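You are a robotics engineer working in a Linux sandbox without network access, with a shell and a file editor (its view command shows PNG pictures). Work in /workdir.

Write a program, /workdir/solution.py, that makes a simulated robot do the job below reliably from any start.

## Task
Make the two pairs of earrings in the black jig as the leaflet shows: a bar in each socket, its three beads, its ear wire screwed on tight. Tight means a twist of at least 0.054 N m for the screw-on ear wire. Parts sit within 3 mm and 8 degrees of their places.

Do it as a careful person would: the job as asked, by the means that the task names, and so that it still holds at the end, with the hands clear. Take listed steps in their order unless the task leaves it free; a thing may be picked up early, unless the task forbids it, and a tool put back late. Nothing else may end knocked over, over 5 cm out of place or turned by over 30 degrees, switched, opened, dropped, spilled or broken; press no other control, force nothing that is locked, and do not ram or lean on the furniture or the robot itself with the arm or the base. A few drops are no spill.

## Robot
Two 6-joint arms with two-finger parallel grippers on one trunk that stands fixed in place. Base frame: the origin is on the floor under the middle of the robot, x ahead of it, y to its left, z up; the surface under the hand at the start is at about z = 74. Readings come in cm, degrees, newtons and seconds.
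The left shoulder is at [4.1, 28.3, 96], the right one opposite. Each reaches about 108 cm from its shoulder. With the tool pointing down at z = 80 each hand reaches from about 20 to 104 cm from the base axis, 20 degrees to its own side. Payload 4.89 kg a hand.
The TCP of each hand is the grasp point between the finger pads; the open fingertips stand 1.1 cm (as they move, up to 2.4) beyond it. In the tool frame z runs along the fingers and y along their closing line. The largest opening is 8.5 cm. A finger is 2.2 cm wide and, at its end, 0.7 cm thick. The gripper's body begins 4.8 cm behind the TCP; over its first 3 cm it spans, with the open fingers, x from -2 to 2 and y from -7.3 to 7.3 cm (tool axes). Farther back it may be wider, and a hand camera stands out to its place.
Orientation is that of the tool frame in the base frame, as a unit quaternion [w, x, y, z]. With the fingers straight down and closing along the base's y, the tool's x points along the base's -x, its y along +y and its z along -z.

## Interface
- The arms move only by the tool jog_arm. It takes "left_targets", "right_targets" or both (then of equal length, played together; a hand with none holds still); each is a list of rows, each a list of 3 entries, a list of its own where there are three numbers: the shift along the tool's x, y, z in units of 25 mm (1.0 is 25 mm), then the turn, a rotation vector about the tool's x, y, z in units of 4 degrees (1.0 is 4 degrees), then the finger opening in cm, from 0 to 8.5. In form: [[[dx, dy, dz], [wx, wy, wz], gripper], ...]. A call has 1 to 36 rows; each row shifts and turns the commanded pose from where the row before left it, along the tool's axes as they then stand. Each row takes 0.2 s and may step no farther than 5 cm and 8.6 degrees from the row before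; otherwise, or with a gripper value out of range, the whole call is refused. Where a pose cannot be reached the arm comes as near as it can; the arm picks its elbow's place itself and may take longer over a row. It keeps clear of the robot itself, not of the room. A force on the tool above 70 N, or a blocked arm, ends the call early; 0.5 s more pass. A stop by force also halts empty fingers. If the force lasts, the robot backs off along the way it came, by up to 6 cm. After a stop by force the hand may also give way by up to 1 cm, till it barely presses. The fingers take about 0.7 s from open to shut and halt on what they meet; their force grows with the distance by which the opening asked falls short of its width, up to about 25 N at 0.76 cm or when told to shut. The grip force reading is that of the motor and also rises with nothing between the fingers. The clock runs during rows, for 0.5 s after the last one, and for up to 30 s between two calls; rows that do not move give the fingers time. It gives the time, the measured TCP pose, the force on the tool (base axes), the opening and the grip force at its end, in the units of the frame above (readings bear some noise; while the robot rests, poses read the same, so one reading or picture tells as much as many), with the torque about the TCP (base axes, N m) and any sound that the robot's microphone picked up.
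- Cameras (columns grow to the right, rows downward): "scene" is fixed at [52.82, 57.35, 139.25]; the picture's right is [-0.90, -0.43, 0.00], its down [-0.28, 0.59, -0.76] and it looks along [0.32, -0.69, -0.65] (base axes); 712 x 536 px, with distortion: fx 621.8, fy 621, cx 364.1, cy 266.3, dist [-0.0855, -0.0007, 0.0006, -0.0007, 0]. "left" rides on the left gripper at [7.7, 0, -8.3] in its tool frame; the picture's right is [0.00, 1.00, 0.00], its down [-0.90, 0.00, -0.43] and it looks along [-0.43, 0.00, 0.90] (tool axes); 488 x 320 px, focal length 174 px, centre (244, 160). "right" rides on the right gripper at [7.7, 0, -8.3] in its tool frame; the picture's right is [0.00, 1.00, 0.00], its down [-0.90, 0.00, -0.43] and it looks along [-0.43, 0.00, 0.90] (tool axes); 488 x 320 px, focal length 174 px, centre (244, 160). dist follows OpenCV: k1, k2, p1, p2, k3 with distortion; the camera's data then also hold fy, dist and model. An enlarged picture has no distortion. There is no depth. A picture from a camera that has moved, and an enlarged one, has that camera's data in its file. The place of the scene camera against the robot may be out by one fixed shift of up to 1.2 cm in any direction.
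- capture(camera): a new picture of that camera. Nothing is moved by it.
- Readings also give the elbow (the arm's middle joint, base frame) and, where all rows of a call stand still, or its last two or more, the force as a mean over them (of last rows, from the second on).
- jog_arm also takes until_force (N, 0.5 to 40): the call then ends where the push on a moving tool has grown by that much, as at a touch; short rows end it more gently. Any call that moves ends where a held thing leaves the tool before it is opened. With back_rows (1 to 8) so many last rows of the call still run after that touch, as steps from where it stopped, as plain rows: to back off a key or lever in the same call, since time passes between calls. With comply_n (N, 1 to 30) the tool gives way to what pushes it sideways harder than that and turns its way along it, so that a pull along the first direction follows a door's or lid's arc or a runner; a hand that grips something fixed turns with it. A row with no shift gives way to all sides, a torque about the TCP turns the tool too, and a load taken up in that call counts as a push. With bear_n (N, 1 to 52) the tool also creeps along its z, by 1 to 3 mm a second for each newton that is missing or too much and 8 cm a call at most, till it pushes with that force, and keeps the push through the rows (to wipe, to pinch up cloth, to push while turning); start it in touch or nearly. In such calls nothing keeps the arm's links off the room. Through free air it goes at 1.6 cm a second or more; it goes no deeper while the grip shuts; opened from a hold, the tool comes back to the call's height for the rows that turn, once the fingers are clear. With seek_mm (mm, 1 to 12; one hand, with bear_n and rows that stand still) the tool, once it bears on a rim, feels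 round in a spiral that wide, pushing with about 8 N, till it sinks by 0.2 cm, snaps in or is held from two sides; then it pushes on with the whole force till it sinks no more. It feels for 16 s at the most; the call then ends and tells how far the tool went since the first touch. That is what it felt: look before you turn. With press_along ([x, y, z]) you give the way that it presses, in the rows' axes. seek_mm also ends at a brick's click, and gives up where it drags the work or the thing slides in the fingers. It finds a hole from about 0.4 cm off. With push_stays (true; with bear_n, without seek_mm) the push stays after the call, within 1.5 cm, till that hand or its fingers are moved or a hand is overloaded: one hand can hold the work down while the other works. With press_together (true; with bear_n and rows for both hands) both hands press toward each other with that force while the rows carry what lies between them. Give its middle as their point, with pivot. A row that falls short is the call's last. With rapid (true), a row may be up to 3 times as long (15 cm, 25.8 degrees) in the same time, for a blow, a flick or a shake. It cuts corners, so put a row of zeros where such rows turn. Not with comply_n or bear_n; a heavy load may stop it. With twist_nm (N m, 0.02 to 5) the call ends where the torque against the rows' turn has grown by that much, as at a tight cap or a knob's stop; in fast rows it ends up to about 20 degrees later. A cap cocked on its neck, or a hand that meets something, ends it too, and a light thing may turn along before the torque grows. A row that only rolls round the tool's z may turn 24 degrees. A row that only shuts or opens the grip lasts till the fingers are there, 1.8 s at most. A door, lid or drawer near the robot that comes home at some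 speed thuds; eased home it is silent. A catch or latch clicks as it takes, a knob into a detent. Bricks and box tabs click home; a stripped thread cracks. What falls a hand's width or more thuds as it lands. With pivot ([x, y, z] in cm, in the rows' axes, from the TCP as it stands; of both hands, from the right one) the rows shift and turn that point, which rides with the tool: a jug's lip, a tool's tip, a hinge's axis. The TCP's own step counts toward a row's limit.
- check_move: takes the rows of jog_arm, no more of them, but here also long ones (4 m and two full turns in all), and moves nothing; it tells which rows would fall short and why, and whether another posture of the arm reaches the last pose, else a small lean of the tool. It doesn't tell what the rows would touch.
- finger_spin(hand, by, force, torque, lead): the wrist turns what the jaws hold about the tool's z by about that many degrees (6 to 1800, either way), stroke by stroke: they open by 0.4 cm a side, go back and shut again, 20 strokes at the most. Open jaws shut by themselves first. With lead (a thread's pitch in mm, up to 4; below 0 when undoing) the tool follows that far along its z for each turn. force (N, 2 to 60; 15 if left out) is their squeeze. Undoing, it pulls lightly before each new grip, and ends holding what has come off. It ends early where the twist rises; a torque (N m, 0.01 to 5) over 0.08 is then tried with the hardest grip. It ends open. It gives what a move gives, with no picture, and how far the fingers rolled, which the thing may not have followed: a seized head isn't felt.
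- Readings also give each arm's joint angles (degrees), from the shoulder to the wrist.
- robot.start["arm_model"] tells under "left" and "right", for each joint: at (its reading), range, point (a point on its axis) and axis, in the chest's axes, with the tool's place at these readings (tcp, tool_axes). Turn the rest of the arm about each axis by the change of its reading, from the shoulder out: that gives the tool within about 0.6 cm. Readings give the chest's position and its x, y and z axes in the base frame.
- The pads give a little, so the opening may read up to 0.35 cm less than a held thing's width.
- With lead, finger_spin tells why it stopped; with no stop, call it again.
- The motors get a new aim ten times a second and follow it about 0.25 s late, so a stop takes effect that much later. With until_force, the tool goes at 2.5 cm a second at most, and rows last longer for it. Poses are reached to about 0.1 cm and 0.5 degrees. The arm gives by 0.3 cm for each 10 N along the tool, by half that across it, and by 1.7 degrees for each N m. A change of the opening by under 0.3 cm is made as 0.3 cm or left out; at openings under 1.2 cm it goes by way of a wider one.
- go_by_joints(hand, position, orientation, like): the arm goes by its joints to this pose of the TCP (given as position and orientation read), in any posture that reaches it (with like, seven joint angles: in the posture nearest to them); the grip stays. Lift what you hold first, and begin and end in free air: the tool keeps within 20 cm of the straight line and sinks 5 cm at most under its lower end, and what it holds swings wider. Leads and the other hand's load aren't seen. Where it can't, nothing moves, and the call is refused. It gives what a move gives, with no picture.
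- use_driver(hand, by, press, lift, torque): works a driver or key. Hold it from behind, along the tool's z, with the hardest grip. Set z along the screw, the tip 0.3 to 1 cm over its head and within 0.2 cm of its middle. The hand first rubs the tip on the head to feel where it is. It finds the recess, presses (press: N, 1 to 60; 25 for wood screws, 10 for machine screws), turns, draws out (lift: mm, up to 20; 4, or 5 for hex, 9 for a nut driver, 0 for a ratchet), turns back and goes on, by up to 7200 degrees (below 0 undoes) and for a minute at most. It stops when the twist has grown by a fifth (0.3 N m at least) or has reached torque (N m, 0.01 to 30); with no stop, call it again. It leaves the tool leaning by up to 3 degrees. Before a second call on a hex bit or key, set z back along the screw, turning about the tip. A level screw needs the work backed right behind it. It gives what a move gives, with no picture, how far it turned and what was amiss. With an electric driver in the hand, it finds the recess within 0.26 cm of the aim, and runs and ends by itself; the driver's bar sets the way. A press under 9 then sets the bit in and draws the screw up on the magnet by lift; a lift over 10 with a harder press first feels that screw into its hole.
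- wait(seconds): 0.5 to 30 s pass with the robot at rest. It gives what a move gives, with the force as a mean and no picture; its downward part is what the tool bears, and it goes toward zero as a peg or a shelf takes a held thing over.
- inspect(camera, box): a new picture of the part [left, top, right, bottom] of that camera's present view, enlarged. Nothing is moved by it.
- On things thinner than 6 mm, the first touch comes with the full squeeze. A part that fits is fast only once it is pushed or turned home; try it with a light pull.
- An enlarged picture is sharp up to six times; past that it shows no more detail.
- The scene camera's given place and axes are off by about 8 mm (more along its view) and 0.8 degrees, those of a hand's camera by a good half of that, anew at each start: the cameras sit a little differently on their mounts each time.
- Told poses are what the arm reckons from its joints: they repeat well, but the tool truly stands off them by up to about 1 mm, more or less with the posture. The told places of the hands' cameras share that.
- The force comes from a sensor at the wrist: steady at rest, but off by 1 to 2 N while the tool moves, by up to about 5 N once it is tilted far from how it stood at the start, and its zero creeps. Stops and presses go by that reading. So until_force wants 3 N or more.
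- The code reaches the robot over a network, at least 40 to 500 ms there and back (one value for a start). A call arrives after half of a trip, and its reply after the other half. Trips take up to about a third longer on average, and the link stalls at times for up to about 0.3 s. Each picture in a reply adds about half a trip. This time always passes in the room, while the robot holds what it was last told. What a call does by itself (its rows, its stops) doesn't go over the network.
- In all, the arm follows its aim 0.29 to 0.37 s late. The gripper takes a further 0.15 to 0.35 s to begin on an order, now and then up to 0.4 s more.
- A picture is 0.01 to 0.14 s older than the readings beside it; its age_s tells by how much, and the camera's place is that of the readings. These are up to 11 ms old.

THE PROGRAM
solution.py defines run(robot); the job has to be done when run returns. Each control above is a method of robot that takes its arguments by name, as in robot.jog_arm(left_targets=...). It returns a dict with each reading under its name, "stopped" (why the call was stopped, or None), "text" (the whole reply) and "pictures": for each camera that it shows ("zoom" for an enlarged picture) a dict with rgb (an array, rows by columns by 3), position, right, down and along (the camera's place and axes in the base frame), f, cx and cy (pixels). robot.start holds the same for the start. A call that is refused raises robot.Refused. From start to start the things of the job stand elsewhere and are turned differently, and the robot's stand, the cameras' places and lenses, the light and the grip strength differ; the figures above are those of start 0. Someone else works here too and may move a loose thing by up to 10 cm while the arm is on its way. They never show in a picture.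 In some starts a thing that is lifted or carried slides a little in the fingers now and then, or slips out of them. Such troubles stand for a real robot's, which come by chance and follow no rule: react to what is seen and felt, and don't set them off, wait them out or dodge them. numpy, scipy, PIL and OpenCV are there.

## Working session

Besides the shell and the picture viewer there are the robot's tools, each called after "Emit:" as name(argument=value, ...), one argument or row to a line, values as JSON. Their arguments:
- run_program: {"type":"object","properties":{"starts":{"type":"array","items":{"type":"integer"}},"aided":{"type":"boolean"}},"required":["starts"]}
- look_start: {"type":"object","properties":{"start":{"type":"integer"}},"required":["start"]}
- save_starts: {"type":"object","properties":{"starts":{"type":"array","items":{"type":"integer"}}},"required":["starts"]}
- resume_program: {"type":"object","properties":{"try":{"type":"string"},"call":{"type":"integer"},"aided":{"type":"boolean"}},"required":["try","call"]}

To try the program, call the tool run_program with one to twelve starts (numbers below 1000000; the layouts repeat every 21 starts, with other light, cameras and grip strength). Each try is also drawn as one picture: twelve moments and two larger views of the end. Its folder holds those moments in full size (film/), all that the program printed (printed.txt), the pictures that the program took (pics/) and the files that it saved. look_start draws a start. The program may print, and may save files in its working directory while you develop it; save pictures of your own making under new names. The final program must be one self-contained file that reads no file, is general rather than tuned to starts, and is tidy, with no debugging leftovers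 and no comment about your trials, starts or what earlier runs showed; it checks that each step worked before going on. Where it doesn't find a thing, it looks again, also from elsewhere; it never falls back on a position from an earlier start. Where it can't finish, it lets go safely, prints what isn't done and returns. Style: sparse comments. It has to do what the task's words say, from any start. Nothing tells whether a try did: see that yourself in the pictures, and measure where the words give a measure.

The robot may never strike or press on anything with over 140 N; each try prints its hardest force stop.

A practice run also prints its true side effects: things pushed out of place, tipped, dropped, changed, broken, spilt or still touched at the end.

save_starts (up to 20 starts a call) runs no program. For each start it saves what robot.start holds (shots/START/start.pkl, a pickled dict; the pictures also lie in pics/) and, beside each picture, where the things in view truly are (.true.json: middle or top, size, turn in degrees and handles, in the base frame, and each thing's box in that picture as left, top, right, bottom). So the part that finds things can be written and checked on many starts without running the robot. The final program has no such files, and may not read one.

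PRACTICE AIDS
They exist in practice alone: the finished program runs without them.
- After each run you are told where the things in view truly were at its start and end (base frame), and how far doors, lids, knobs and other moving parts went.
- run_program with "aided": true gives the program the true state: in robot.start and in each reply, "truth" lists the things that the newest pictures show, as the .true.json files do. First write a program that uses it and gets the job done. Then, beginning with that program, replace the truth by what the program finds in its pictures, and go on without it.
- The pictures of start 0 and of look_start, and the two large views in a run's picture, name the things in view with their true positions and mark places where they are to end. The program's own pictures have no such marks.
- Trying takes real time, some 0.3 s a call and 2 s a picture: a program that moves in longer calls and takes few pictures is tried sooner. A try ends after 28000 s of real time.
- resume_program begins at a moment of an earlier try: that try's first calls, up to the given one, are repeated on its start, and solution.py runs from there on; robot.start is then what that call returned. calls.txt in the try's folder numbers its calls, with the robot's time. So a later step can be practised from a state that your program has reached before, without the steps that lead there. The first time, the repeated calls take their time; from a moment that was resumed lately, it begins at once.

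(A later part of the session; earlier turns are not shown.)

```bash
cd /workdir; cat dev/wrap.py; cat w/ed.py w/calls.py w/truth.py w/pc.py w/replay.py w/lib.py; ls dev runs w
```

```text
import pickle as _pk, time as _tm, traceback as _tb
class _Rec:
    def __init__(s, robot):
        s.r, s.start, s.Refused, s.log = robot, robot.start, robot.Refused, []
        s.add('start', {}, robot.start)
    def add(s, name, kw, reply):
        d = dict(reply)
        d['pictures'] = {k: dict(p, rgb=cv2.imencode('.png', np.asarray(p['rgb']), [cv2.IMWRITE_PNG_COMPRESSION, 1])[1]) for k, p in (reply.get('pictures') or {}).items()}
        s.log.append((name, kw, d))
    def tag(s, *a, **k):
        s.log.append(('tag', k, a))
    def __getattr__(s, name):
        def call(**kw):
            reply = getattr(s.r, name)(**kw)
            s.add(name, kw, reply)
            s.last = reply
            return reply
        return call
_NOTES = []
def note(*a, quiet=False, **k):
    text = ' '.join(str(x) for x in a)
    n = sum(l[0] != 'tag' for l in REC.log) - 1 if hasattr(REC, 'add') else REC.i - 1
    REC.tag(*[x if isinstance(x, (str, int, float, np.ndarray)) else str(x) for x in a], **k)
    _NOTES.append(f'{n} {text}')
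    if not quiet or not hasattr(REC, 'add'): print(n, text)
_run = run
def run(robot):
    global REC
    np.set_printoptions(precision=2, suppress=True, linewidth=200)
    REC = _Rec(robot)
    t0 = _tm.time()
    try:
        _run(REC)
    except Exception:
        print(_tb.format_exc()[-1500:])
    finally:
        open('notes.txt', 'w').write('\n'.join(_NOTES) + '\n')
        _pk.dump(REC.log, open('log.pkl', 'wb'))
        print('calls', sum(l[0] != 'tag' for l in REC.log), 'real', round(_tm.time() - t0), 'cpu', round(_tm.process_time()))
def sub(f,a,b,n=1):
    p='/workdir/src/'+f; s=open(p).read(); assert s.count(a)>=1,(f,a); open(p,'w').write(s.replace(a,b) if n==0 else s.replace(a,b,n))
exec(open('/workdir/w/lib.py').read())
r=sys.argv[1].split('_'); L=[l for l in load((int(r[0]),int(r[1]))) if l[0]!='tag']
for i in range(int(sys.argv[2]),int(sys.argv[3])+1):
    n,kw,d=L[i]
    if n=='inspect': print(i,'inspect'); continue
    arm='left' if 'left_targets' in kw else 'right'; rows=kw.get(arm+'_targets',[])
    extra={k:v for k,v in kw.items() if 'targets' not in k and v}
    print(i,arm[0],len(rows),'g',rows[-1][2],extra or '','t',d['time_s'],np.array(d[arm+'_position']),'F',np.array(d[arm+'_wrist_force']),'M',np.array(d[arm+'_moment']),'o',d[arm+'_opening'],d['stopped'] or '',[l for l in d['text'].splitlines() if 'sound' in l.lower() or 'hear' in l.lower()] or '')
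exec(open('/workdir/w/lib.py').read())
r=sys.argv[1].split('_'); L=[l for l in load((int(r[0]),int(r[1]))) if l[0]!='tag']
xy=np.array(eval(sys.argv[4])); last=None
for i in range(int(sys.argv[2]),min(int(sys.argv[3])+1,len(L))):
    n,kw,d=L[i]
    T=d.get('truth') or []
    T=T['things'] if isinstance(T,dict) else T
    s=' | '.join(f"{t['name'].split()[-1][:4]} {t['centre'][0]:.1f},{t['centre'][1]:.1f},{t['centre'][2]:.1f} y{t['yaw']:.0f} t{t['tilt']}" for t in sorted(T,key=lambda t:(t['name'][0]!='e',t['centre'][2])) if apart(t['centre'][:2],xy)<2.2)
    if s and s!=last: print(i,n[:3],s)
    last=s or last
import sys,glob,cv2; sys.path.insert(0,'/workdir/w')
from mont import mont
# pictures by call number: pc.py rundir cols scale calls...
d=glob.glob('/workdir/runs/'+sys.argv[1]+'*')[0]
calls=[int(l.split()[0]) for l in open(d+'/calls.txt') if l.split() and l.split()[-1] in('inspect','capture')]
files=sorted(f for f in glob.glob(d+'/pics/*.png') if '/000_' not in f)
m=dict(zip(calls,files)); ims=[]
for c in map(int,sys.argv[4:]):
    c=min(m,key=lambda k:abs(k-c)); im=cv2.imread(m[c]); cv2.putText(im,str(c),(4,22),0,.8,(0,0,255),2); ims.append(im)
mont(ims,int(sys.argv[2]),'/workdir/w/m1.png',float(sys.argv[3]))
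import pickle,sys,glob,cv2,numpy as np,os
def rundir(n): return glob.glob(f'/workdir/runs/{n:03d}_*' if isinstance(n,int) else f'/workdir/runs/{n[0]:03d}_start{n[1]}')[0]
class End(BaseException): pass
class Replay:
    class Refused(Exception): pass
    def __init__(s,n):
        s.log=[l for l in pickle.load(open(rundir(n)+'/log.pkl','rb')) if l[0]!='tag']; s.i=1; s.start=s.dec(s.log[0][2])
    def dec(s,reply):
        d=dict(reply); d['pictures']={k:dict(p,rgb=cv2.imdecode(p['rgb'],1)) for k,p in reply['pictures'].items()}; return d
    def tag(s,*a,**k): pass
    def __getattr__(s,name):
        def call(**kw):
            if s.i>=len(s.log) or s.log[s.i][0]!=name: raise End(f'call {s.i} {name}')
            s.i+=1; s.last=s.dec(s.log[s.i-1][2]); return s.last
        return call
def replay(n,src=None):
    g={}; f=src or rundir(n)+'/solution.py'
    exec(compile(open(f).read(),f,'exec'),g); np.set_printoptions(precision=2,suppress=True,linewidth=200)
    r=Replay(n); g['REC']=r
    try: g.get('_run',g['run'])(r)
    except BaseException as e:
        tb=e.__traceback__; fr=[]
        while tb: fr.append(tb.tb_frame); tb=tb.tb_next
        print('END',repr(e),r.i); return g,{f.f_code.co_name:f.f_locals for f in fr}
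    return g,{}
import pickle,sys,time,glob,json,os
sys.path.insert(0,'/workdir/w')
from mont import mont
for _f in sorted(glob.glob('/workdir/src/*.py')): exec(compile(open(_f).read(),_f,'exec'))
def note(*a,**k): pass
np.set_printoptions(precision=2,suppress=True,linewidth=200)
def rundir(n): return glob.glob(f'/workdir/runs/{n:03d}_*' if isinstance(n,int) else f'/workdir/runs/{n[0]:03d}_start{n[1]}')[0]
def dec(reply):
    d=dict(reply); d['pictures']={k:dict(p,rgb=cv2.imdecode(p['rgb'],1)) for k,p in reply['pictures'].items()}; return d
def load(n): return pickle.load(open(rundir(n)+'/log.pkl','rb'))
def tagged(n):
    "(tag args, tag kw, View, last pose reply) for each picture"
    cal={};tag=None;last=None;out=[]
    for name,kw,r in load(n):
        if name=='tag':
            tag=(r,kw)
            if 'origin' in kw: cal[r[1]]=(Frame(kw['origin'],kw['yaw']),kw['fix'])
        elif name in('inspect',):
            if kw['camera'] in cal:
                v=View(dec(r)['pictures']['zoom'],*cal[kw['camera']]); v.frame=cal[kw['camera']][0]; v.truth=r.get('truth'); v.cam=kw['camera']; v.reply=last
                out.append((tag[0],tag[1],v))
        else: last=r
    return out
def bgr(v): return np.ascontiguousarray(v.rgb[...,::-1])
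def groups(runs):
    "close looks grouped per spot"
    out=[]
    for n in runs:
        key=None
        for t,k,v in tagged(n):
            if t[0]!='close': continue
            if 'spot' not in k:
                nm=k['thing']['name']; k['spot']=(v.frame.local(k['thing']['centre']),1,'silver' if 'rond' in nm else nm.split()[1])
            kk=tuple(k['spot'][0])
            if kk!=key: out.append(dict(run=n,spot=k['spot'],thing=k['thing'],views=[])); key=kk
            out[-1]['views'].append(v)
    return out
def draw(shape,v,c,R,size=2.4,out=280,text=''):
    u0=v.pixel(c+R@(shape.points.max(0)+shape.points.min(0))/2); k=out/(size*v.scale(c))
    M=np.array([[k,0,out/2-k*u0[0]],[0,k,out/2-k*u0[1]]]); im=cv2.warpAffine(bgr(v),M,(out,out),flags=cv2.INTER_CUBIC)
    for u in shape.seen(v,c,R)[1]: cv2.circle(im,tuple(np.round((M@np.r_[u,1])*16).astype(int).tolist()),14,(0,255,0),-1,cv2.LINE_AA,4)
    cv2.putText(im,text,(2,14),0,.5,(0,0,255),1); return im
dev:
base0.py
base1.py
collect1.py
kin.py
vis0.py
wrap.py

runs:
003_start4
004_start4
005_start4
006_start4
007_start4
008_start4
009_start4
010_start4
011_start4
012_start4
013_start4
014_start4
015_start4
016_start4
017_start4
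018_start4
019_start4
020_start4
021_start4
022_start4
023_start4
024_start7
025_start11
025_start12
025_start13
026_start4
027_start0
027_start4
028_start0
028_start4

w:
cal.py
cal2.py
cal4.pkl
calls.py
ed.py
geo.py
geo2.py
geo3.py
geo4.py
lib.py
m1.png
m2.png
mont.py
pc.py
replay.py
shapeopt.py
show.py
stat.py
t_col.py
t_ex.py
t_ex2.py
t_held.py
t_held2.py
t_jig.py
truth.py
```

View /workdir/start0/pics/000_scene.png

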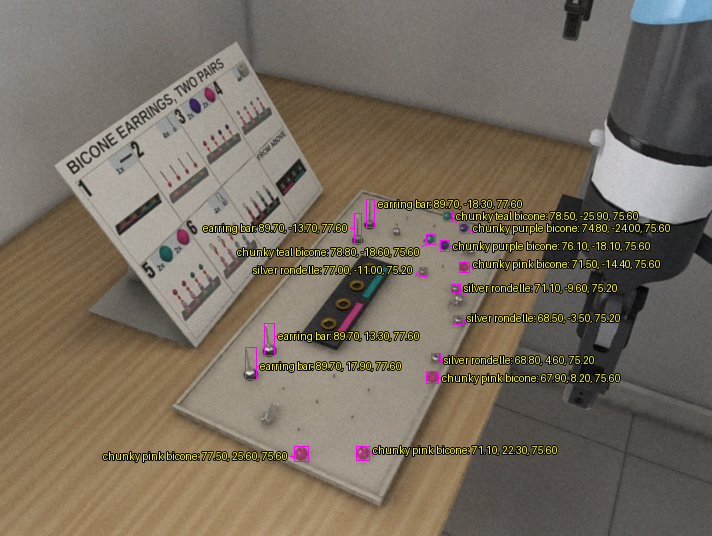

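```bash
cd /workdir; grep -v '  re \|spot\|  ex ' runs/028_start0/notes.txt | cut -c1-170 | head -90
```

```text
17 cal left [84.09 -0.19 76.49] 0.07 [ 0.29  0.17 -0.04  0.01 -0.02 -0.39] 0.99
34 cal right [84.22 -0.2  76.44] -0.02 [-0.21  0.14  0.16 -0.12 -0.38 -1.11] 1.0
89 survey missing [] t 110.8
93 plan bar 1 left [ 5.54 13.49 -1.18] lies 0 tilt 0 [-0.   -0.    4.78] 1.5 1.0 (-15, 0) t 118.6
98 grip bar left 0.2 [ 0.02 -0.02 -0.1 ]
101 held 0.85 [ 0.01 -0.02  0.  ] [ 3.27 -1.25]
102   socket 0.57 [-0.02 -0.   -0.  ]
104   push True -0.0 [0.5 1.  1.5]
104   push True -0.0 [0.5 1.  1.5]
104 push bar True -0.0 [-0.02 -0.  ] [0.5 1.  1.5]
111 plan pink 1 left [-16.21   8.44  -0.86] lies 0 tilt 12 [ 0.  -0.   2.3] 2.8 3.4 (0, 12) t 144.1
116 grip pink left 1.48 [-0.02 -0.01  0.07]
119 held 0.77 [0.04 0.02 0.  ] [ 0.   -0.03]
122   push False 3.59 [0.2 0.2 0.7]
123   push False -0.12 [ 0.7 -0.8  7.2]
123 push pink False -0.12 [-0.03  0.08] [ 0.7 -0.8  7.2]
124 held 0.73 [-0.02 -0.01 -0.  ] [-0.06 -0.01]
127 plan rondelle 1 left [-15.4    4.81  -1.27] lies 0 tilt 0 [ 0.5  -0.    2.18] 2.5 1.5 (-15, 0) t 172.8
132 grip rondelle left 1.27 [-0.03  0.04  0.03]
135 held 0.92 [-0.07 -0.04 -0.01] [-3.38  4.92]
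139   push False 2.01 [ 0.5 -0.7  1.2]
140   push False -0.2 [0.4 0.3 7.5]
140 push rondelle False -0.2 [ 0.08 -0.09] [0.4 0.3 7.5]
141 held 0.67 [-0.04  0.01 -0.01] [-0.02 -0.  ]
148 plan pink 1 left [-6.68 25.77 -0.9 ] lies 0 tilt 0 [0.   0.   1.78] 2.8 1.7 (-23, 0) t 202.2
153 grip pink left 1.52 [0.04 0.5  0.01]
156 held 0.65 [-0.34  0.01 -0.07] [ 1.73 22.6 ]
160   push False 1.28 [1.2 0.2 1.5]
161   push False -0.31 [ 0.8 -0.9  4.4]
161 push pink False -0.31 [ 0.01 -0.09] [ 0.8 -0.9  4.4]
162 held 0.57 [-0.03 -0.01 -0.01] [-0.    0.04]
171 TROUBLE pink 1 <run_path>.Trouble: the pink did not stay in its place None 2.79
179 plan pink 1 left [-8.12  7.46 -0.95] lies 90 tilt -36 [-0.5  -0.    2.06] 2.8 4.0 (-22, 54) t 243.4
185 grip pink left 1.48 [-0.01 -0.06 -0.  ]
188 held 0.71 [ 0.01 -0.05  0.01] [-0.02  0.04]
191   push False 1.28 [ 0.6  1.7 -0.2]
192   push False -0.1 [0.7 0.6 6.5]
192 push pink False -0.1 [ 0.11 -0.07] [0.7 0.6 6.5]
193 held 0.63 [0.01 0.01 0.01] [-0.01  0.06]
196 plan wire 1 left [-0.34 23.34 -1.05] lies 94 tilt 0 [-0.5  -0.    1.93] 2.5 1.5 None t 272.3
203 grip wire left 1.2 [-0.09 -0.   -0.  ]
204 LAY DOWN wire 1
214 plan wire 1 right [-9.69 -0.19 -1.12] lies 89 tilt -36 [-0.8   0.    2.06] 2.5 4.5 (16, 53) t 302.3
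219 grip wire right 1.16 [-0.04  0.11 -0.03]
222 held 0.87 [ 0.03 -0.04  0.04] [ 0.01 -0.  ]
225   push True 0.1 [0.1 1.3 1.9]
225   push True 0.1 [0.1 1.3 1.9]
225 push wire True 0.1 [ 0.02 -0.05] [0.1 1.3 1.9]
232 brace right 1.52 [-1.4  1.8  0.3]
237   twist 1 180 0.01 1.2 [ 0.7 -0.7  0.6]
239   twist 2 180 -0.025 1.16 [1.1 0.3 0.4]
241   twist 3 180 -0.02 1.16 [1.2 0.1 1.2]
243   twist 4 180 -0.02 1.16 [2.3 0.5 0.6]
245   twist 5 180 -0.012 1.16 [1.6 0.7 1. ]
247   twist 6 180 -0.02 1.16 [1.6 0.7 0.6]
249   twist 7 180 -0.011 1.16 [1.7 0.2 1. ]
251   twist 8 180 -0.02 1.16 [ 2.2 -0.   0.4]
253   twist 9 180 -0.032 1.16 [1.8 0.5 0.7]
255   twist 10 180 -0.003 1.16 [ 1.6 -1.4  0.5]
257   twist 11 180 -0.025 1.2 [ 1.5 -2.4  0.9]
259   twist 12 180 -0.016 1.16 [ 0.5 -1.   0.1]
261   twist 13 180 -0.044 1.2 [ 1.  -0.3  0.6]
263   twist 14 180 -0.095 1.6 [1.5 1.8 1.1]
263 hook -63 -> 117
267 TROUBLE tighten 1 e 1224, in screw
    raise Trouble('the fingers are not on the cap')
<run_path>.Trouble: the fingers are not on the cap

272 brace right 1.6 [-1.7  1.9  1. ]
279   twist 1 180 -0.22 1.2 [-1.3 -4.2  1. ]
281   twist 2 180 -0.12 1.2 [1.1 3.6 0.4]
283   twist 3 180 -0.077 1.2 [-0.4  0.9  1.3]
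285   twist 4 180 -0.11 1.2 [1.1 3.7 0.2]
287   twist 5 180 -0.084 1.2 [ 0.5 -0.1  1.4]
289   twist 6 180 -0.115 1.2 [0.2 2.  0.6]
291   twist 7 180 -0.086 1.2 [-0.1 -0.2  1.1]
293   twist 8 180 -0.095 1.2 [-0.1  2.5  0.4]
295   twist 9 180 0.003 1.2 [-1.  -0.4  0.2]
297   twist 10 180 -0.097 1.2 [1.7 2.1 0.7]
299   twist 11 180 -0.186 1.16 [1.  2.3 0.3]
301   twist 12 180 -0.107 1.2 [-0.1 -1.4  0.8]
303   twist 13 180 -0.075 1.2 [-0.1  2.6  0.5]
305   twist 14 180 -0.044 1.2 [-0.  -0.1  0.1]
307   twist 15 180 -0.095 1.2 [1.2 1.9 0.8]
309   twist 16 180 -0.064 1.2 [ 1.  -0.3  0.6]
311   twist 17 180 -0.074 1.2 [0.6 2.8 1.4]
313   twist 18 180 -0.034 1.2 [ 0.1 -0.9  0.8]
315   twist 19 180 -0.054 1.2 [1.9 1.5 0.8]
317   twist 20 180 -0.034 1.2 [-0.1  0.   0.7]
319   twist 21 180 -0.055 1.2 [0.8 2.5 0.6]
```

```bash
cd /workdir; for r in 019 020 021 022 023; do echo == $r; tail -n 22 runs/${r}_start4/printed.txt | cut -c1-200; done
```

```text
== 019
0.05 9 142 -0.02 stopped in row 8 ( [-90.0, 129.0]
0.055 8 150 -0.01 stopped in row 7 ( [-90.0, 121.0]
0.06 36 185 0.04  [-90.0, 85.0]
0.06 5 190 -0.03 stopped in row 4 ( [-90.0, 80.0]
0.065 25 215 -0.01 stopped in row 18  [-90.0, 55.0]
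0.07 12 227 -0.02 stopped in row 10  [-90.0, 43.0]
0.075 2 229 -0.04 stopped in row 3 ( [-90.0, 41.0]
0.08 4 233 0.01 stopped in row 4 ( [-90.0, 37.0]
0.085 36 269 0.05  [-90.0, 1.0]
0.085 16 285 -0.06 stopped in row 13  [-90.0, -15.0]
0.09 2 287 -0.01 stopped in row 3 ( [-90.0, -17.0]
0.095 36 323 0.07  [-91.0, -53.0]
0.095 2 324 -0.06 stopped in row 3 ( [-90.0, -54.0]
0.1 2 327 -0.06 stopped in row 3 ( [-90.0, -57.0]
0.12 36 363 0.1  [-91.0, -93.0]
0.12 13 375 -0.06 stopped in row 10  [-90.0, -105.0]
0.14 36 411 0.07  [-91.0, -140.0]
0.14 35 446 0.1  [-91.0, -176.0]
0.14 7 454 -0.07 stopped in row 7 ( [-91.0, 177.0]
0.16 35 489 0.02 stopped in row 24  [-91.0, 142.0]
0.18 32 521 -0.02 stopped in row 24  [-92.0, 110.0]
0.2 2 523 0.01 stopped in row 4 ( [-93.0, 110.0]
== 020
fine [ 0.06  -0.012  0.057] | t 283.3 p [80.18 -1.15 79.67] open 2.99 F [-0.5, -0.3, 0.7] M [-0.08, -0.01, 0.08] gf 0.0 []
fine [ 0.08   0.058 -0.103] | t 286.6 p [83.16 -1.72 79.33] open 2.99 F [-30.9, 0.0, 2.8] M [-0.13, -2.79, 0.39] gf 0.0 []
grip | t 289.5 p [83.4  -1.69 78.95] open 1.56 F [-22.3, -1.4, 0.8] M [-0.03, -2.15, 0.27] gf 41.9 []
press | t 291.4 p [83.4  -1.67 78.75] open 1.56 F [-23.5, 0.6, 20.4] M [-0.12, -2.01, 0.25] gf 41.8 []
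0 -16 0.01 [7.3, -3.9, 0.0] [-19.8, -0.5, 23.3]  [(-91.0, 3)]
0 13 0.03 [7.3, -2.5, -0.3] [-17.3, -0.9, 19.8]  [(-91.0, 3)]
0 43 0.04 [7.4, -0.7, 0.2] [-17.0, -1.5, 20.2]  [(-90.0, 3)]
0 74 0.05 [6.9, -0.1, -0.4] [-17.9, -1.0, 20.0]  [(-90.0, 2)]
0 101 1.12 [2.8, -9.4, -0.2] [-16.8, 5.4, 19.1]  [(-90.0, 4)]
0 124 1.59 [-7.9, -17.4, -0.1] [-9.8, 9.3, 21.7] ['stopped in row 5 (left hand): the held thing left the tool; the commanded pose is now the measured one'] [(-90.0, 6)]
1 -23 -0.12 [4.7, 16.7, 4.2] [-11.7, -9.5, 20.5]  [(-85.0, 12)]
1 6 0.1 [13.3, 13.9, 4.3] [-13.9, -8.5, 20.4]  [(-85.0, 12)]
1 36 0.06 [18.6, 8.2, 3.9] [-16.1, -6.6, 20.5]  [(-83.0, 10)]
1 66 -0.01 [16.6, 3.4, 3.4] [-17.9, -3.7, 21.4]  [(-81.0, 8)]
1 96 0.01 [12.2, -3.1, 6.0] [-17.9, -0.8, 20.5]  [(-81.0, 6)]
1 126 0.2 [7.4, -8.4, 5.1] [-18.0, 1.5, 20.1]  [(-81.0, 5)]
2 -23 -0.03 [10.3, 17.0, 6.6] [-13.1, -9.3, 18.7]  [(-82.0, 9)]
2 6 -0.03 [15.6, 9.3, 8.4] [-14.8, -5.9, 18.8]  [(-83.0, 9)]
2 36 -0.03 [15.2, 0.8, 7.2] [-15.2, -3.7, 19.8]  [(-82.0, 7)]
2 66 0.02 [7.5, -5.8, 8.7] [-14.6, -1.4, 19.8]  [(-82.0, 6)]
2 96 0.13 [0.6, -7.9, 10.1] [-12.2, 0.9, 21.4]  [(-82.0, 4)]
2 124 0.91 [-7.4, -21.7, 5.4] [-5.4, 8.2, 18.3]  [(-81.0, 8)]
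== 021
fine [0.005 0.022 0.008] | t 300.4 p [82.85 -1.74 79.04] open 2.99 F [-0.2, -0.3, 0.0] M [-0.12, -0.03, 0.07] gf 0.0 ['hardest press of base, trunk or arm so far: 77 N', 'stops so far: 1']
grip | t 303.4 p [82.85 -1.74 79.03] open 1.56 F [-0.4, 0.1, 0.1] M [-0.14, -0.02, 0.04] gf 41.5 ['hardest press of base, trunk or arm so far: 77 N', 'stops so far: 1']
cam [71.754 -0.76  77.005]
press | t 305.3 p [82.83 -1.77 78.96] open 1.56 F [-2.0, 1.8, 19.6] M [-0.09, -0.19, 0.09] gf 41.9 ['hardest press of base, trunk or arm so far: 77 N', 'stops so far: 1']
0 -16 0.01 [0.8, -0.4, -0.2] [-2.2, 1.4, 19.5] ['hardest press of base, trunk or arm so far: 77 N', 'stops so far: 1'] [(-97.0, 0)]
0 14 0.03 [1.6, -0.6, -3.3] [-2.6, 1.5, 19.7] ['hardest press of base, trunk or arm so far: 77 N', 'stops so far: 1'] [(-97.0, 0)]
0 44 0.03 [0.5, -0.9, -2.8] [-2.0, 1.5, 19.9] ['hardest press of base, trunk or arm so far: 77 N', 'stops so far: 1'] [(-97.0, 0)]
0 74 0.04 [1.5, -2.5, -3.1] [-2.3, 1.8, 19.7] ['hardest press of base, trunk or arm so far: 77 N', 'stops so far: 1'] [(-97.0, 0)]
0 104 0.03 [1.1, -0.6, -3.3] [-2.2, 1.3, 19.7] ['hardest press of base, trunk or arm so far: 77 N', 'stops so far: 1'] [(-97.0, 0)]
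0 134 0.04 [-0.8, -1.4, -3.1] [-2.0, 1.6, 19.9] ['hardest press of base, trunk or arm so far: 77 N', 'stops so far: 1'] [(-97.0, 0)]
1 -16 0.06 [0.7, -0.2, 1.0] [-1.3, -0.3, 18.8] ['hardest press of base, trunk or arm so far: 77 N', 'stops so far: 1'] [(-97.0, 0)]
1 14 0.06 [1.7, -0.2, 1.3] [-1.2, -0.5, 19.2] ['hardest press of base, trunk or arm so far: 77 N', 'stops so far: 1'] [(-97.0, 0)]
1 44 0.07 [1.7, -0.3, 1.1] [-1.4, -0.8, 19.0] ['hardest press of base, trunk or arm so far: 77 N', 'stops so far: 1'] [(-97.0, 0)]
1 74 0.07 [1.3, -0.3, 1.2] [-1.4, -0.8, 19.1] ['hardest press of base, trunk or arm so far: 77 N', 'stops so far: 1'] [(-97.0, 0)]
1 104 0.07 [1.3, -0.3, 1.0] [-1.1, -0.7, 18.9] ['hardest press of base, trunk or arm so far: 77 N', 'stops so far: 1'] [(-97.0, 0)]
1 134 0.1 [1.5, -0.2, 1.0] [-0.9, -0.4, 18.8] ['hardest press of base, trunk or arm so far: 77 N', 'stops so far: 1'] [(-97.0, 0)]
2 -16 0.07 [2.0, -0.5, 1.3] [-1.3, -0.5, 18.8] ['hardest press of base, trunk or arm so far: 77 N', 'stops so far: 1'] [(-97.0, 0)]
2 14 0.09 [1.5, -0.6, 1.2] [-1.2, -0.6, 19.1] ['hardest press of base, trunk or arm so far: 77 N', 'stops so far: 1'] [(-97.0, 0)]
2 44 0.11 [1.7, -0.2, 1.2] [-1.5, -0.2, 18.8] ['hardest press of base, trunk or arm so far: 77 N', 'stops so far: 1'] [(-98.0, 0)]
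2 74 0.14 [2.4, -0.3, 1.2] [-1.9, -0.5, 18.6] ['hardest press of base, trunk or arm so far: 77 N', 'stops so far: 1'] [(-98.0, 0)]
2 103 0.55 [4.1, 0.3, 1.2] [-2.0, -0.5, 18.4] ['hardest press of base, trunk or arm so far: 77 N', 'stops so far: 1'] [(-98.0, 0)]
2 133 0.32 [5.2, -1.6, 0.8] [-2.7, -0.5, 18.4] ['hardest press of base, trunk or arm so far: 77 N', 'stops so far: 1'] [(-98.0, 1)]
== 022
[(-96.0, 0, 78.7), (-88.0, 0, 82.6)]
[(-95.0, 0, 78.8), (-88.0, 0, 82.6)]
0 -16 0.02 [0.2, -0.1, -0.4]  [(-98.0, 0, 78.8), (-118.0, 0, 82.6)]
0 14 0.01 [0.2, -0.6, -0.4]  [(-99.0, 0, 78.8), (-148.0, 0, 82.6)]
0 44 0.02 [0.1, -1.1, -0.3]  [(-101.0, 0, 78.8), (-178.0, 0, 82.6)]
0 74 0.03 [-0.3, -0.6, 0.1]  [(-103.0, 0, 78.8), (152.0, 0, 82.6)]
0 104 0.03 [0.2, -2.2, -0.1]  [(-107.0, 0, 78.8), (122.0, 0, 82.6)]
0 134 0.04 [-1.0, -0.8, 0.1]  [(-111.0, 0, 78.8), (92.0, 0, 82.6)]
1 -16 0.04 [0.4, 0.4, -0.3]  [(-111.0, 1, 78.8), (64.0, 1, 82.6)]
1 14 0.01 [0.4, -0.4, 0.1]  [(-121.0, 1, 78.8), (34.0, 1, 82.6)]
1 44 0.02 [1.5, -0.9, -0.2]  [(-150.0, 1, 78.8), (4.0, 1, 82.6)]
1 74 0.04 [1.9, -0.4, -0.4]  [(-172.0, 1, 78.8), (-27.0, 1, 82.6)]
1 104 -0.02 [1.8, -2.2, -0.4]  [(171.0, 1, 78.8), (-57.0, 1, 82.6)]
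1 134 0.02 [0.3, -0.5, -0.6]  [(141.0, 1, 78.8), (-87.0, 1, 82.6)]
2 -16 0.03 [0.0, -0.9, -0.4]  [(124.0, 0, 78.8), (-117.0, 0, 82.6)]
2 14 0.01 [0.0, -0.6, -0.4]  [(96.0, 0, 78.8), (-147.0, 0, 82.6)]
2 44 0.04 [0.0, -0.8, -0.5]  [(67.0, 0, 78.8), (-177.0, 0, 82.6)]
2 74 -0.01 [-0.4, -0.3, -0.7]  [(45.0, 0, 78.8), (153.0, 0, 82.6)]
2 104 0.03 [-0.2, -1.2, -0.4]  [(14.0, 0, 78.8), (123.0, 0, 82.6)]
2 134 0.0 [0.2, -1.2, -0.7]  [(-7.0, 1, 78.8), (92.0, 0, 82.6)]
== 023
0 44 0.08 -0.01 [0.2, 0.2, 0.0]  [(-97.0, 78.8), (77.0, 77.9), (-128.0, 80.3), (96.0, 79.1), (3.0, 82.6)]
0 74 0.06 -0.01 [0.3, -0.1, 0.0]  [(-98.0, 78.8), (77.0, 77.9), (-128.0, 80.3), (95.0, 79.1), (-27.0, 82.6)]
0 104 0.09 0.01 [-0.8, -0.4, -0.2]  [(-98.0, 78.8), (76.0, 77.9), (-128.0, 80.3), (95.0, 79.1), (-58.0, 82.6)]
0 134 0.1 -0.01 [-0.8, -0.7, -0.2]  [(-98.0, 78.8), (76.0, 77.9), (-129.0, 80.3), (95.0, 79.1), (-88.0, 82.6)]
6 -16 0.1 0.0 [-0.9, 0.5, 6.4]  [(-99.0, 78.8), (76.0, 77.8), (-129.0, 80.2), (94.0, 79.0), (-118.0, 82.6)]
6 14 0.1 -0.01 [-0.7, 0.5, 5.9]  [(-99.0, 78.8), (75.0, 77.8), (-130.0, 80.2), (94.0, 79.0), (-148.0, 82.6)]
6 44 0.1 0.01 [0.1, 0.3, 6.1]  [(-102.0, 78.8), (72.0, 77.8), (-133.0, 80.2), (91.0, 79.0), (-178.0, 82.6)]
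6 74 0.12 -0.02 [1.2, -0.6, 6.0]  [(-109.0, 78.8), (65.0, 77.8), (-139.0, 80.2), (84.0, 79.0), (152.0, 82.6)]
6 103 0.4 -0.29 [0.6, 0.7, 5.6]  [(-116.0, 78.8), (58.0, 77.8), (-147.0, 80.2), (77.0, 79.0), (127.0, 82.6)]
6 133 0.29 -0.22 [-1.0, 0.8, 5.5]  [(-131.0, 78.8), (44.0, 77.9), (-161.0, 80.3), (63.0, 79.1), (113.0, 82.6)]
12 -17 0.35 -0.18 [-1.3, -0.7, 12.5]  [(-161.0, 78.7), (14.0, 77.8), (169.0, 80.2), (33.0, 79.0), (83.0, 82.6)]
12 13 0.35 0.31 [-5.1, 1.2, 12.2]  [(-159.0, 78.8), (16.0, 77.8), (172.0, 80.2), (35.0, 79.0), (84.0, 82.6)]
12 44 0.1 0.36 [-5.7, 2.8, 12.5]  [(-156.0, 78.8), (19.0, 77.9), (174.0, 80.2), (38.0, 79.0), (90.0, 82.6)]
12 73 0.19 0.2 [-5.3, 5.8, 12.0]  [(-154.0, 78.8), (21.0, 77.9), (176.0, 80.2), (40.0, 79.0), (102.0, 82.6)]
12 104 0.07 0.16 [1.5, 5.7, 12.3]  [(-153.0, 78.8), (22.0, 77.9), (178.0, 80.2), (41.0, 79.0), (95.0, 82.6)]
12 133 0.24 -0.04 [3.6, 5.0, 13.0] ['stopped in row 5 (left hand): the held thing left the tool; the commanded pose is now the measured one'] [(-158.0, 78.8), (17.0, 77.9), (173.0, 80.3), (36.0, 79.1)
18 -18 0.48 -0.12 [3.7, 0.3, 16.8]  [(-161.0, 78.8), (15.0, 77.9), (170.0, 80.3), (34.0, 79.1), (82.0, 82.6)]
18 12 0.31 0.01 [3.3, -0.2, 16.8]  [(-161.0, 78.8), (15.0, 77.9), (170.0, 80.3), (34.0, 79.1), (83.0, 82.6)]
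18 43 0.0 0.23 [3.2, -0.5, 16.7]  [(-160.0, 78.8), (16.0, 77.9), (171.0, 80.3), (35.0, 79.1), (87.0, 82.6)]
18 73 0.07 -0.01 [1.2, -1.5, 17.3]  [(-156.0, 78.8), (17.0, 77.9), (173.0, 80.3), (36.0, 79.1), (130.0, 82.6)]
18 103 0.13 -0.03 [1.5, -1.7, 18.5]  [(-156.0, 78.8), (17.0, 77.9), (172.0, 80.3), (36.0, 79.1), (101.0, 82.6)]
18 132 0.46 -0.19 [0.7, -1.5, 18.1]  [(-159.0, 78.8), (14.0, 77.9), (169.0, 80.3), (33.0, 79.1), (84.0, 82.6)]
```

```bash
cd /workdir; for r in 017 018 022 023; do echo == $r; tail -n 32 runs/${r}_start4/solution.py | cut -c1-220; done; cut -c1-120 runs/022_start4/printed.txt | head -8;  cut -c1-120 runs/023_start4/printed.txt | head -24
```

```text
== 017
    p=list(r['pictures'].values())[0];LOG.append(dict(tag=tag,hand=h.n,open=h.open,tp=h.p.copy(),tR=h.R.copy(),**p));dump();return p
def dump(n='log.pkl'): pickle.dump(LOG,open(n,'wb'))
def tr(r,key): return [(t['name'][:14],t['centre'],t['yaw'],t['tilt']) for t in r.get('truth',[]) if key(t)]
def run(robot):
    L,R=G(robot,'left'),G(robot,'right')
    S=np.array([84.25,-1.84,76.0])
    def T(r,S=S):
        return [(t[2],t[3],t[1][2]) for t in tr(r,lambda t:np.hypot(*(np.array(t['centre'])-S)[:2])<2 and ('wire' in t['name'] or 'bar' in t['name']))]
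    def roll(a,g,step=20,still=0,**k):
        n=max(1,int(np.ceil(abs(a)/step)));r=robot.jog_arm(right_targets=[[[0,0,0],[0,0,a/n/4],g]]*n+[[[0,0,0],[0,0,0],g]]*still,**k);R.upd(r);R.cR=R.R;R.cp=R.p.copy();return r
    def grip(g): R.upd(robot.jog_arm(right_targets=[[[0,0,0],[0,0,0],g]]));R.g=g
    R.say=L.say=lambda *a:0
    L.go(L.cp+[-8,16,8])
    ax=np.array([-.665,.747,0]);C=np.array([73.007,6.658,75.4])-1.07*ax
    L.go([55,35,105],ori(0))
    O=ori(131.7,-45);Ct=np.array([-.75,0,2.03]);P=C-O@Ct
    R.to([R.p[0],R.p[1],90]);R.to([76,2,90],ori(65,-10));R.to(P+[0,0,6],O,g=2.4);R.fine(P+[0,0,1])
    R.push([0,0,-1.6]);R.rel([0,0,.15]);Ct=O.T@(C-R.p)
    R.go(g=0,still=1)
    R.rel([0,0,8]);R.to([76,2,90],ori(65,0));R.to([80,-2,90],ori(0,45))
    p,O=L.viewpose(S+[0,0,6],29,-80,60,22);L.go([70,25,100],ori(-40,30));L.go(p,O,g=8.5)
    O=ori(0,45);B=Ct+np.array([.707,0,.707])*.45
    R.fine(S+[0,0,5.6+.3]-O@B,O);R.push([0,0,-.9],F=3,step=.1)
    R.go(g=3,still=2);R.rel(-R.R[:,2]*4);R.rel([0,0,7]);R.to([S[0],S[1],90],ori(0))
    a=T(robot.capture(camera='left'));print(a)
    y=(a[-1][0]-30)%180+30
    R.to([S[0],S[1],90],ori(y));R.fine([S[0],S[1],81.55+2.36])
    def M(n=6):
        a=[robot.wait(seconds=.5) for _ in range(n)];return np.round(np.mean([r['right_moment'][2] for r in a]),3)
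    for k in range(16):
        grip(0);roll(180,0);print(k,M(),T(robot.capture(camera='left')))
        grip(2.7);roll(-180,2.7,24)
== 018
    def rel(s,d,**k): return s.go(s.cp+np.array(d,float),**k)
    def push(s,d,F=4,step=.15,**k):
        r=s.go(s.cp+np.array(d,float),step=step,until_force=F,**k);s.say('push');return r
    def say(s,t='',*a):
        print(t,*a,'| t',s.r['time_s'],'p',s.p,'open',s.open,'F',s.r[s.n+'_wrist_force'],'M',s.r[s.n+'_moment'],'gf',s.r[s.n+'_grip_force'],[l for l in s.r['text'].split('\n') if not l.startswith(('left','right','chest',
LOG=[]
def rec(tag,h,r):
    p=list(r['pictures'].values())[0];LOG.append(dict(tag=tag,hand=h.n,open=h.open,tp=h.p.copy(),tR=h.R.copy(),**p));dump();return p
def dump(n='log.pkl'): pickle.dump(LOG,open(n,'wb'))
def tr(r,key): return [(t['name'][:14],t['centre'],t['yaw'],t['tilt']) for t in r.get('truth',[]) if key(t)]
def run(robot):
    L,R=G(robot,'left'),G(robot,'right')
    S=np.array([84.25,-1.84,76.0])
    def T(r):
        a=[t[2] for t in tr(r,lambda t:np.hypot(*(np.array(t['centre'])-S)[:2])<2 and ('wire' in t['name'] or 'bar' in t['name']))]
        return (a,(a[1]-a[0])%360-360) if len(a)==2 else a
    def roll(a,g,step=20,still=0,**k):
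        n=max(1,int(np.ceil(abs(a)/step)));r=robot.jog_arm(right_targets=[[[0,0,0],[0,0,a/n/4],g]]*n+[[[0,0,0],[0,0,0],g]]*still,**k);R.upd(r);R.cR=R.R;R.cp=R.p.copy();return r
    def grip(g): R.upd(robot.jog_arm(right_targets=[[[0,0,0],[0,0,0],g]]));R.g=g
    J=lambda:R.r['right_joint angles'][-1]
    j0=J()-180
    grip(2.7);roll(-180,2.7,24)
    for thr in [.02,.02,.03]:
        j=J();r=roll(36,2.7,1,twist_nm=thr);print('air',thr,round(J()-j),r['stopped'] and r['stopped'][:18]);roll(j-J(),2.7)
    thr=.02
    for k in range(26):
        grip(2.7)
        if J()>j0+170: roll(-180,2.7,24)
        grip(0);robot.wait(seconds=.5)
        j=J();r=roll(36,0,1,twist_nm=thr)
        print(round(thr,3),round(J()-j),r['right_moment'][2],(r['stopped'] or '')[:18],T(robot.capture(camera='left')))
        if r['stopped']: thr+=.005
== 022
        for _ in range(2):
            e=np.round(np.array(p)-s.p,1)
            if abs(e).max()<.05: break
            s.go(s.cp+e)
        s.say('fine',np.array(p)-s.p)
    def rel(s,d,**k): return s.go(s.cp+np.array(d,float),**k)
    def push(s,d,F=4,step=.15,**k):
        r=s.go(s.cp+np.array(d,float),step=step,until_force=F,**k);s.say('push');return r
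    def say(s,t='',*a):
        print(t,*a,'| t',s.r['time_s'],'p',s.p,'open',s.open,'F',s.r[s.n+'_wrist_force'],'M',s.r[s.n+'_moment'],'gf',s.r[s.n+'_grip_force'],[l for l in s.r['text'].split('\n') if not l.startswith(('left','right','chest',
LOG=[]
def rec(tag,h,r):
    p=list(r['pictures'].values())[0];LOG.append(dict(tag=tag,hand=h.n,open=h.open,tp=h.p.copy(),tR=h.R.copy(),**p));dump();return p
def dump(n='log.pkl'): pickle.dump(LOG,open(n,'wb'))
def tr(r,key): return [(t['name'][:14],t['centre'],t['yaw'],t['tilt']) for t in r.get('truth',[]) if key(t)]
def run(robot):
    L,R=G(robot,'left'),G(robot,'right')
    S=np.array([84.25,-1.84,76.0])
    def T(r):
        a=[(t[2],t[3],t[1][2]) for t in tr(r,lambda t:np.hypot(*(np.array(t['centre'])-S)[:2])<2 and ('wire' in t['name'] or 'bar' in t['name']))]
        return a
    def roll(a,g,step=20,still=0,**k):
        n=max(1,int(np.ceil(abs(a)/step)));r=robot.jog_arm(right_targets=[[[0,0,0],[0,0,a/n/4],g]]*n+[[[0,0,0],[0,0,0],g]]*still,**k);R.upd(r);R.cR=R.R;R.cp=R.p.copy();return r
    def grip(g): R.upd(robot.jog_arm(right_targets=[[[0,0,0],[0,0,0],g]]));R.g=g
    J=lambda:R.r['right_joint angles'][-1]
    print(T(robot.capture(camera='left')))
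    L.go(g=3);L.to(L.p+[-4,0,1.5]);print(T(robot.capture(camera='left')))
    for s in range(3):
        for k in range(6):
            r=roll(30,0,6);x=[l for l in r['text'].split('\n') if not l.startswith(('left','right','chest','time','hardest','stops so'))]
            print(s,round(J()),r['right_moment'][2],r['right_wrist_force'],x or '',T(robot.capture(camera='left')))
        grip(2.7);roll(-180,2.7,24);grip(0)
== 023
        for _ in range(2):
            e=np.round(np.array(p)-s.p,1)
            if abs(e).max()<.05: break
            s.go(s.cp+e)
        s.say('fine',np.array(p)-s.p)
    def rel(s,d,**k): return s.go(s.cp+np.array(d,float),**k)
    def push(s,d,F=4,step=.15,**k):
        r=s.go(s.cp+np.array(d,float),step=step,until_force=F,**k);s.say('push');return r
    def say(s,t='',*a):
        print(t,*a,'| t',s.r['time_s'],'p',s.p,'open',s.open,'F',s.r[s.n+'_wrist_force'],'M',s.r[s.n+'_moment'],'gf',s.r[s.n+'_grip_force'],[l for l in s.r['text'].split('\n') if not l.startswith(('left','right','chest',
LOG=[]
def rec(tag,h,r):
    p=list(r['pictures'].values())[0];LOG.append(dict(tag=tag,hand=h.n,open=h.open,tp=h.p.copy(),tR=h.R.copy(),**p));dump();return p
def dump(n='log.pkl'): pickle.dump(LOG,open(n,'wb'))
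def tr(r,key): return [(t['name'][:14],t['centre'],t['yaw'],t['tilt']) for t in r.get('truth',[]) if key(t)]
def run(robot):
    L,R=G(robot,'left'),G(robot,'right')
    S=np.array([84.25,-1.84,76.0])
    def T(r):
        a=[(t[2],t[1][2]) for t in tr(r,lambda t:np.hypot(*(np.array(t['centre'])-S)[:2])<2)]
        return a
    def roll(a,g,step=20,still=0,**k):
        n=max(1,int(np.ceil(abs(a)/step)));r=robot.jog_arm(right_targets=[[[0,0,0],[0,0,a/n/4],g]]*n+[[[0,0,0],[0,0,0],g]]*still,**k);R.upd(r);R.cR=R.R;R.cp=R.p.copy();return r
    def grip(g): R.upd(robot.jog_arm(right_targets=[[[0,0,0],[0,0,0],g]]));R.g=g
    J=lambda:R.r['right_joint angles'][-1]
    L.g=0
    for s,F in enumerate([0,0,6,12,18]):
        if F: L.go(still=5,bear_n=F,press_along=list(map(float,L.R.T@[0,0,-1])),push_stays=True)
        for k in range(6):
            r=roll(30,0,6);x=[l for l in r['text'].split('\n') if not l.startswith(('left','right','chest','time','hardest','stops so'))]
            print(F,round(J()),r['right_moment'][2],r['left_moment'][2],r['left_wrist_force'],x or '',T(robot.capture(camera='left')))
        grip(2.7);roll(-180,2.7,24);grip(0)
[(-96.0, 0, 78.7), (-88.0, 0, 82.6)]
[(-95.0, 0, 78.8), (-88.0, 0, 82.6)]
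0 -16 0.02 [0.2, -0.1, -0.4]  [(-98.0, 0, 78.8), (-118.0, 0, 82.6)]
0 14 0.01 [0.2, -0.6, -0.4]  [(-99.0, 0, 78.8), (-148.0, 0, 82.6)]
0 44 0.02 [0.1, -1.1, -0.3]  [(-101.0, 0, 78.8), (-178.0, 0, 82.6)]
0 74 0.03 [-0.3, -0.6, 0.1]  [(-103.0, 0, 78.8), (152.0, 0, 82.6)]
0 104 0.03 [0.2, -2.2, -0.1]  [(-107.0, 0, 78.8), (122.0, 0, 82.6)]
0 134 0.04 [-1.0, -0.8, 0.1]  [(-111.0, 0, 78.8), (92.0, 0, 82.6)]
0 -16 0.03 0.01 [-0.6, 0.1, 0.2]  [(-97.0, 78.8), (77.0, 77.9), (-127.0, 80.3), (96.0, 79.1), (-117.0, 82.6)]
0 14 0.03 0.04 [-0.3, -0.2, 0.1]  [(-97.0, 78.8), (77.0, 77.9), (-127.0, 80.3), (96.0, 79.1), (-147.0, 82.6)]
0 44 0.03 0.04 [-0.5, -0.2, 0.1]  [(-97.0, 78.8), (77.0, 77.9), (-127.0, 80.3), (96.0, 79.1), (-177.0, 82.6)]
0 74 0.06 -0.01 [-0.4, 0.0, 0.2]  [(-97.0, 78.8), (77.0, 77.9), (-127.0, 80.3), (96.0, 79.1), (153.0, 82.6)]
0 104 0.05 0.03 [-0.5, 0.7, -0.1]  [(-97.0, 78.8), (77.0, 77.9), (-127.0, 80.3), (96.0, 79.1), (122.0, 82.6)]
0 134 0.02 0.06 [-0.4, 0.0, -0.1]  [(-97.0, 78.8), (77.0, 77.9), (-127.0, 80.3), (96.0, 79.1), (92.0, 82.6)]
0 -16 0.06 -0.01 [-0.5, 0.4, 0.0]  [(-97.0, 78.8), (77.0, 77.9), (-128.0, 80.3), (96.0, 79.1), (63.0, 82.6)]
0 14 0.05 -0.01 [-0.4, 0.5, 0.0]  [(-97.0, 78.8), (77.0, 77.9), (-128.0, 80.3), (96.0, 79.1), (32.0, 82.6)]
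0 44 0.08 -0.01 [0.2, 0.2, 0.0]  [(-97.0, 78.8), (77.0, 77.9), (-128.0, 80.3), (96.0, 79.1), (3.0, 82.6)]
0 74 0.06 -0.01 [0.3, -0.1, 0.0]  [(-98.0, 78.8), (77.0, 77.9), (-128.0, 80.3), (95.0, 79.1), (-27.0, 82.6)]
0 104 0.09 0.01 [-0.8, -0.4, -0.2]  [(-98.0, 78.8), (76.0, 77.9), (-128.0, 80.3), (95.0, 79.1), (-58.0, 82.6)]
0 134 0.1 -0.01 [-0.8, -0.7, -0.2]  [(-98.0, 78.8), (76.0, 77.9), (-129.0, 80.3), (95.0, 79.1), (-88.0, 82.6)]
6 -16 0.1 0.0 [-0.9, 0.5, 6.4]  [(-99.0, 78.8), (76.0, 77.8), (-129.0, 80.2), (94.0, 79.0), (-118.0, 82.6)]
6 14 0.1 -0.01 [-0.7, 0.5, 5.9]  [(-99.0, 78.8), (75.0, 77.8), (-130.0, 80.2), (94.0, 79.0), (-148.0, 82.6)]
6 44 0.1 0.01 [0.1, 0.3, 6.1]  [(-102.0, 78.8), (72.0, 77.8), (-133.0, 80.2), (91.0, 79.0), (-178.0, 82.6)]
6 74 0.12 -0.02 [1.2, -0.6, 6.0]  [(-109.0, 78.8), (65.0, 77.8), (-139.0, 80.2), (84.0, 79.0), (152.0, 82.6)]
6 103 0.4 -0.29 [0.6, 0.7, 5.6]  [(-116.0, 78.8), (58.0, 77.8), (-147.0, 80.2), (77.0, 79.0), (127.0, 82.6)]
6 133 0.29 -0.22 [-1.0, 0.8, 5.5]  [(-131.0, 78.8), (44.0, 77.9), (-161.0, 80.3), (63.0, 79.1), (113.0, 82.6)]
12 -17 0.35 -0.18 [-1.3, -0.7, 12.5]  [(-161.0, 78.7), (14.0, 77.8), (169.0, 80.2), (33.0, 79.0), (83.0, 82.6)]
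12 13 0.35 0.31 [-5.1, 1.2, 12.2]  [(-159.0, 78.8), (16.0, 77.8), (172.0, 80.2), (35.0, 79.0), (84.0, 82.6)]
12 44 0.1 0.36 [-5.7, 2.8, 12.5]  [(-156.0, 78.8), (19.0, 77.9), (174.0, 80.2), (38.0, 79.0), (90.0, 82.6)]
12 73 0.19 0.2 [-5.3, 5.8, 12.0]  [(-154.0, 78.8), (21.0, 77.9), (176.0, 80.2), (40.0, 79.0), (102.0, 82.6)]
12 104 0.07 0.16 [1.5, 5.7, 12.3]  [(-153.0, 78.8), (22.0, 77.9), (178.0, 80.2), (41.0, 79.0), (95.0, 82.6)]
12 133 0.24 -0.04 [3.6, 5.0, 13.0] ['stopped in row 5 (left hand): the held thing left the tool; the commanded pose is n
```

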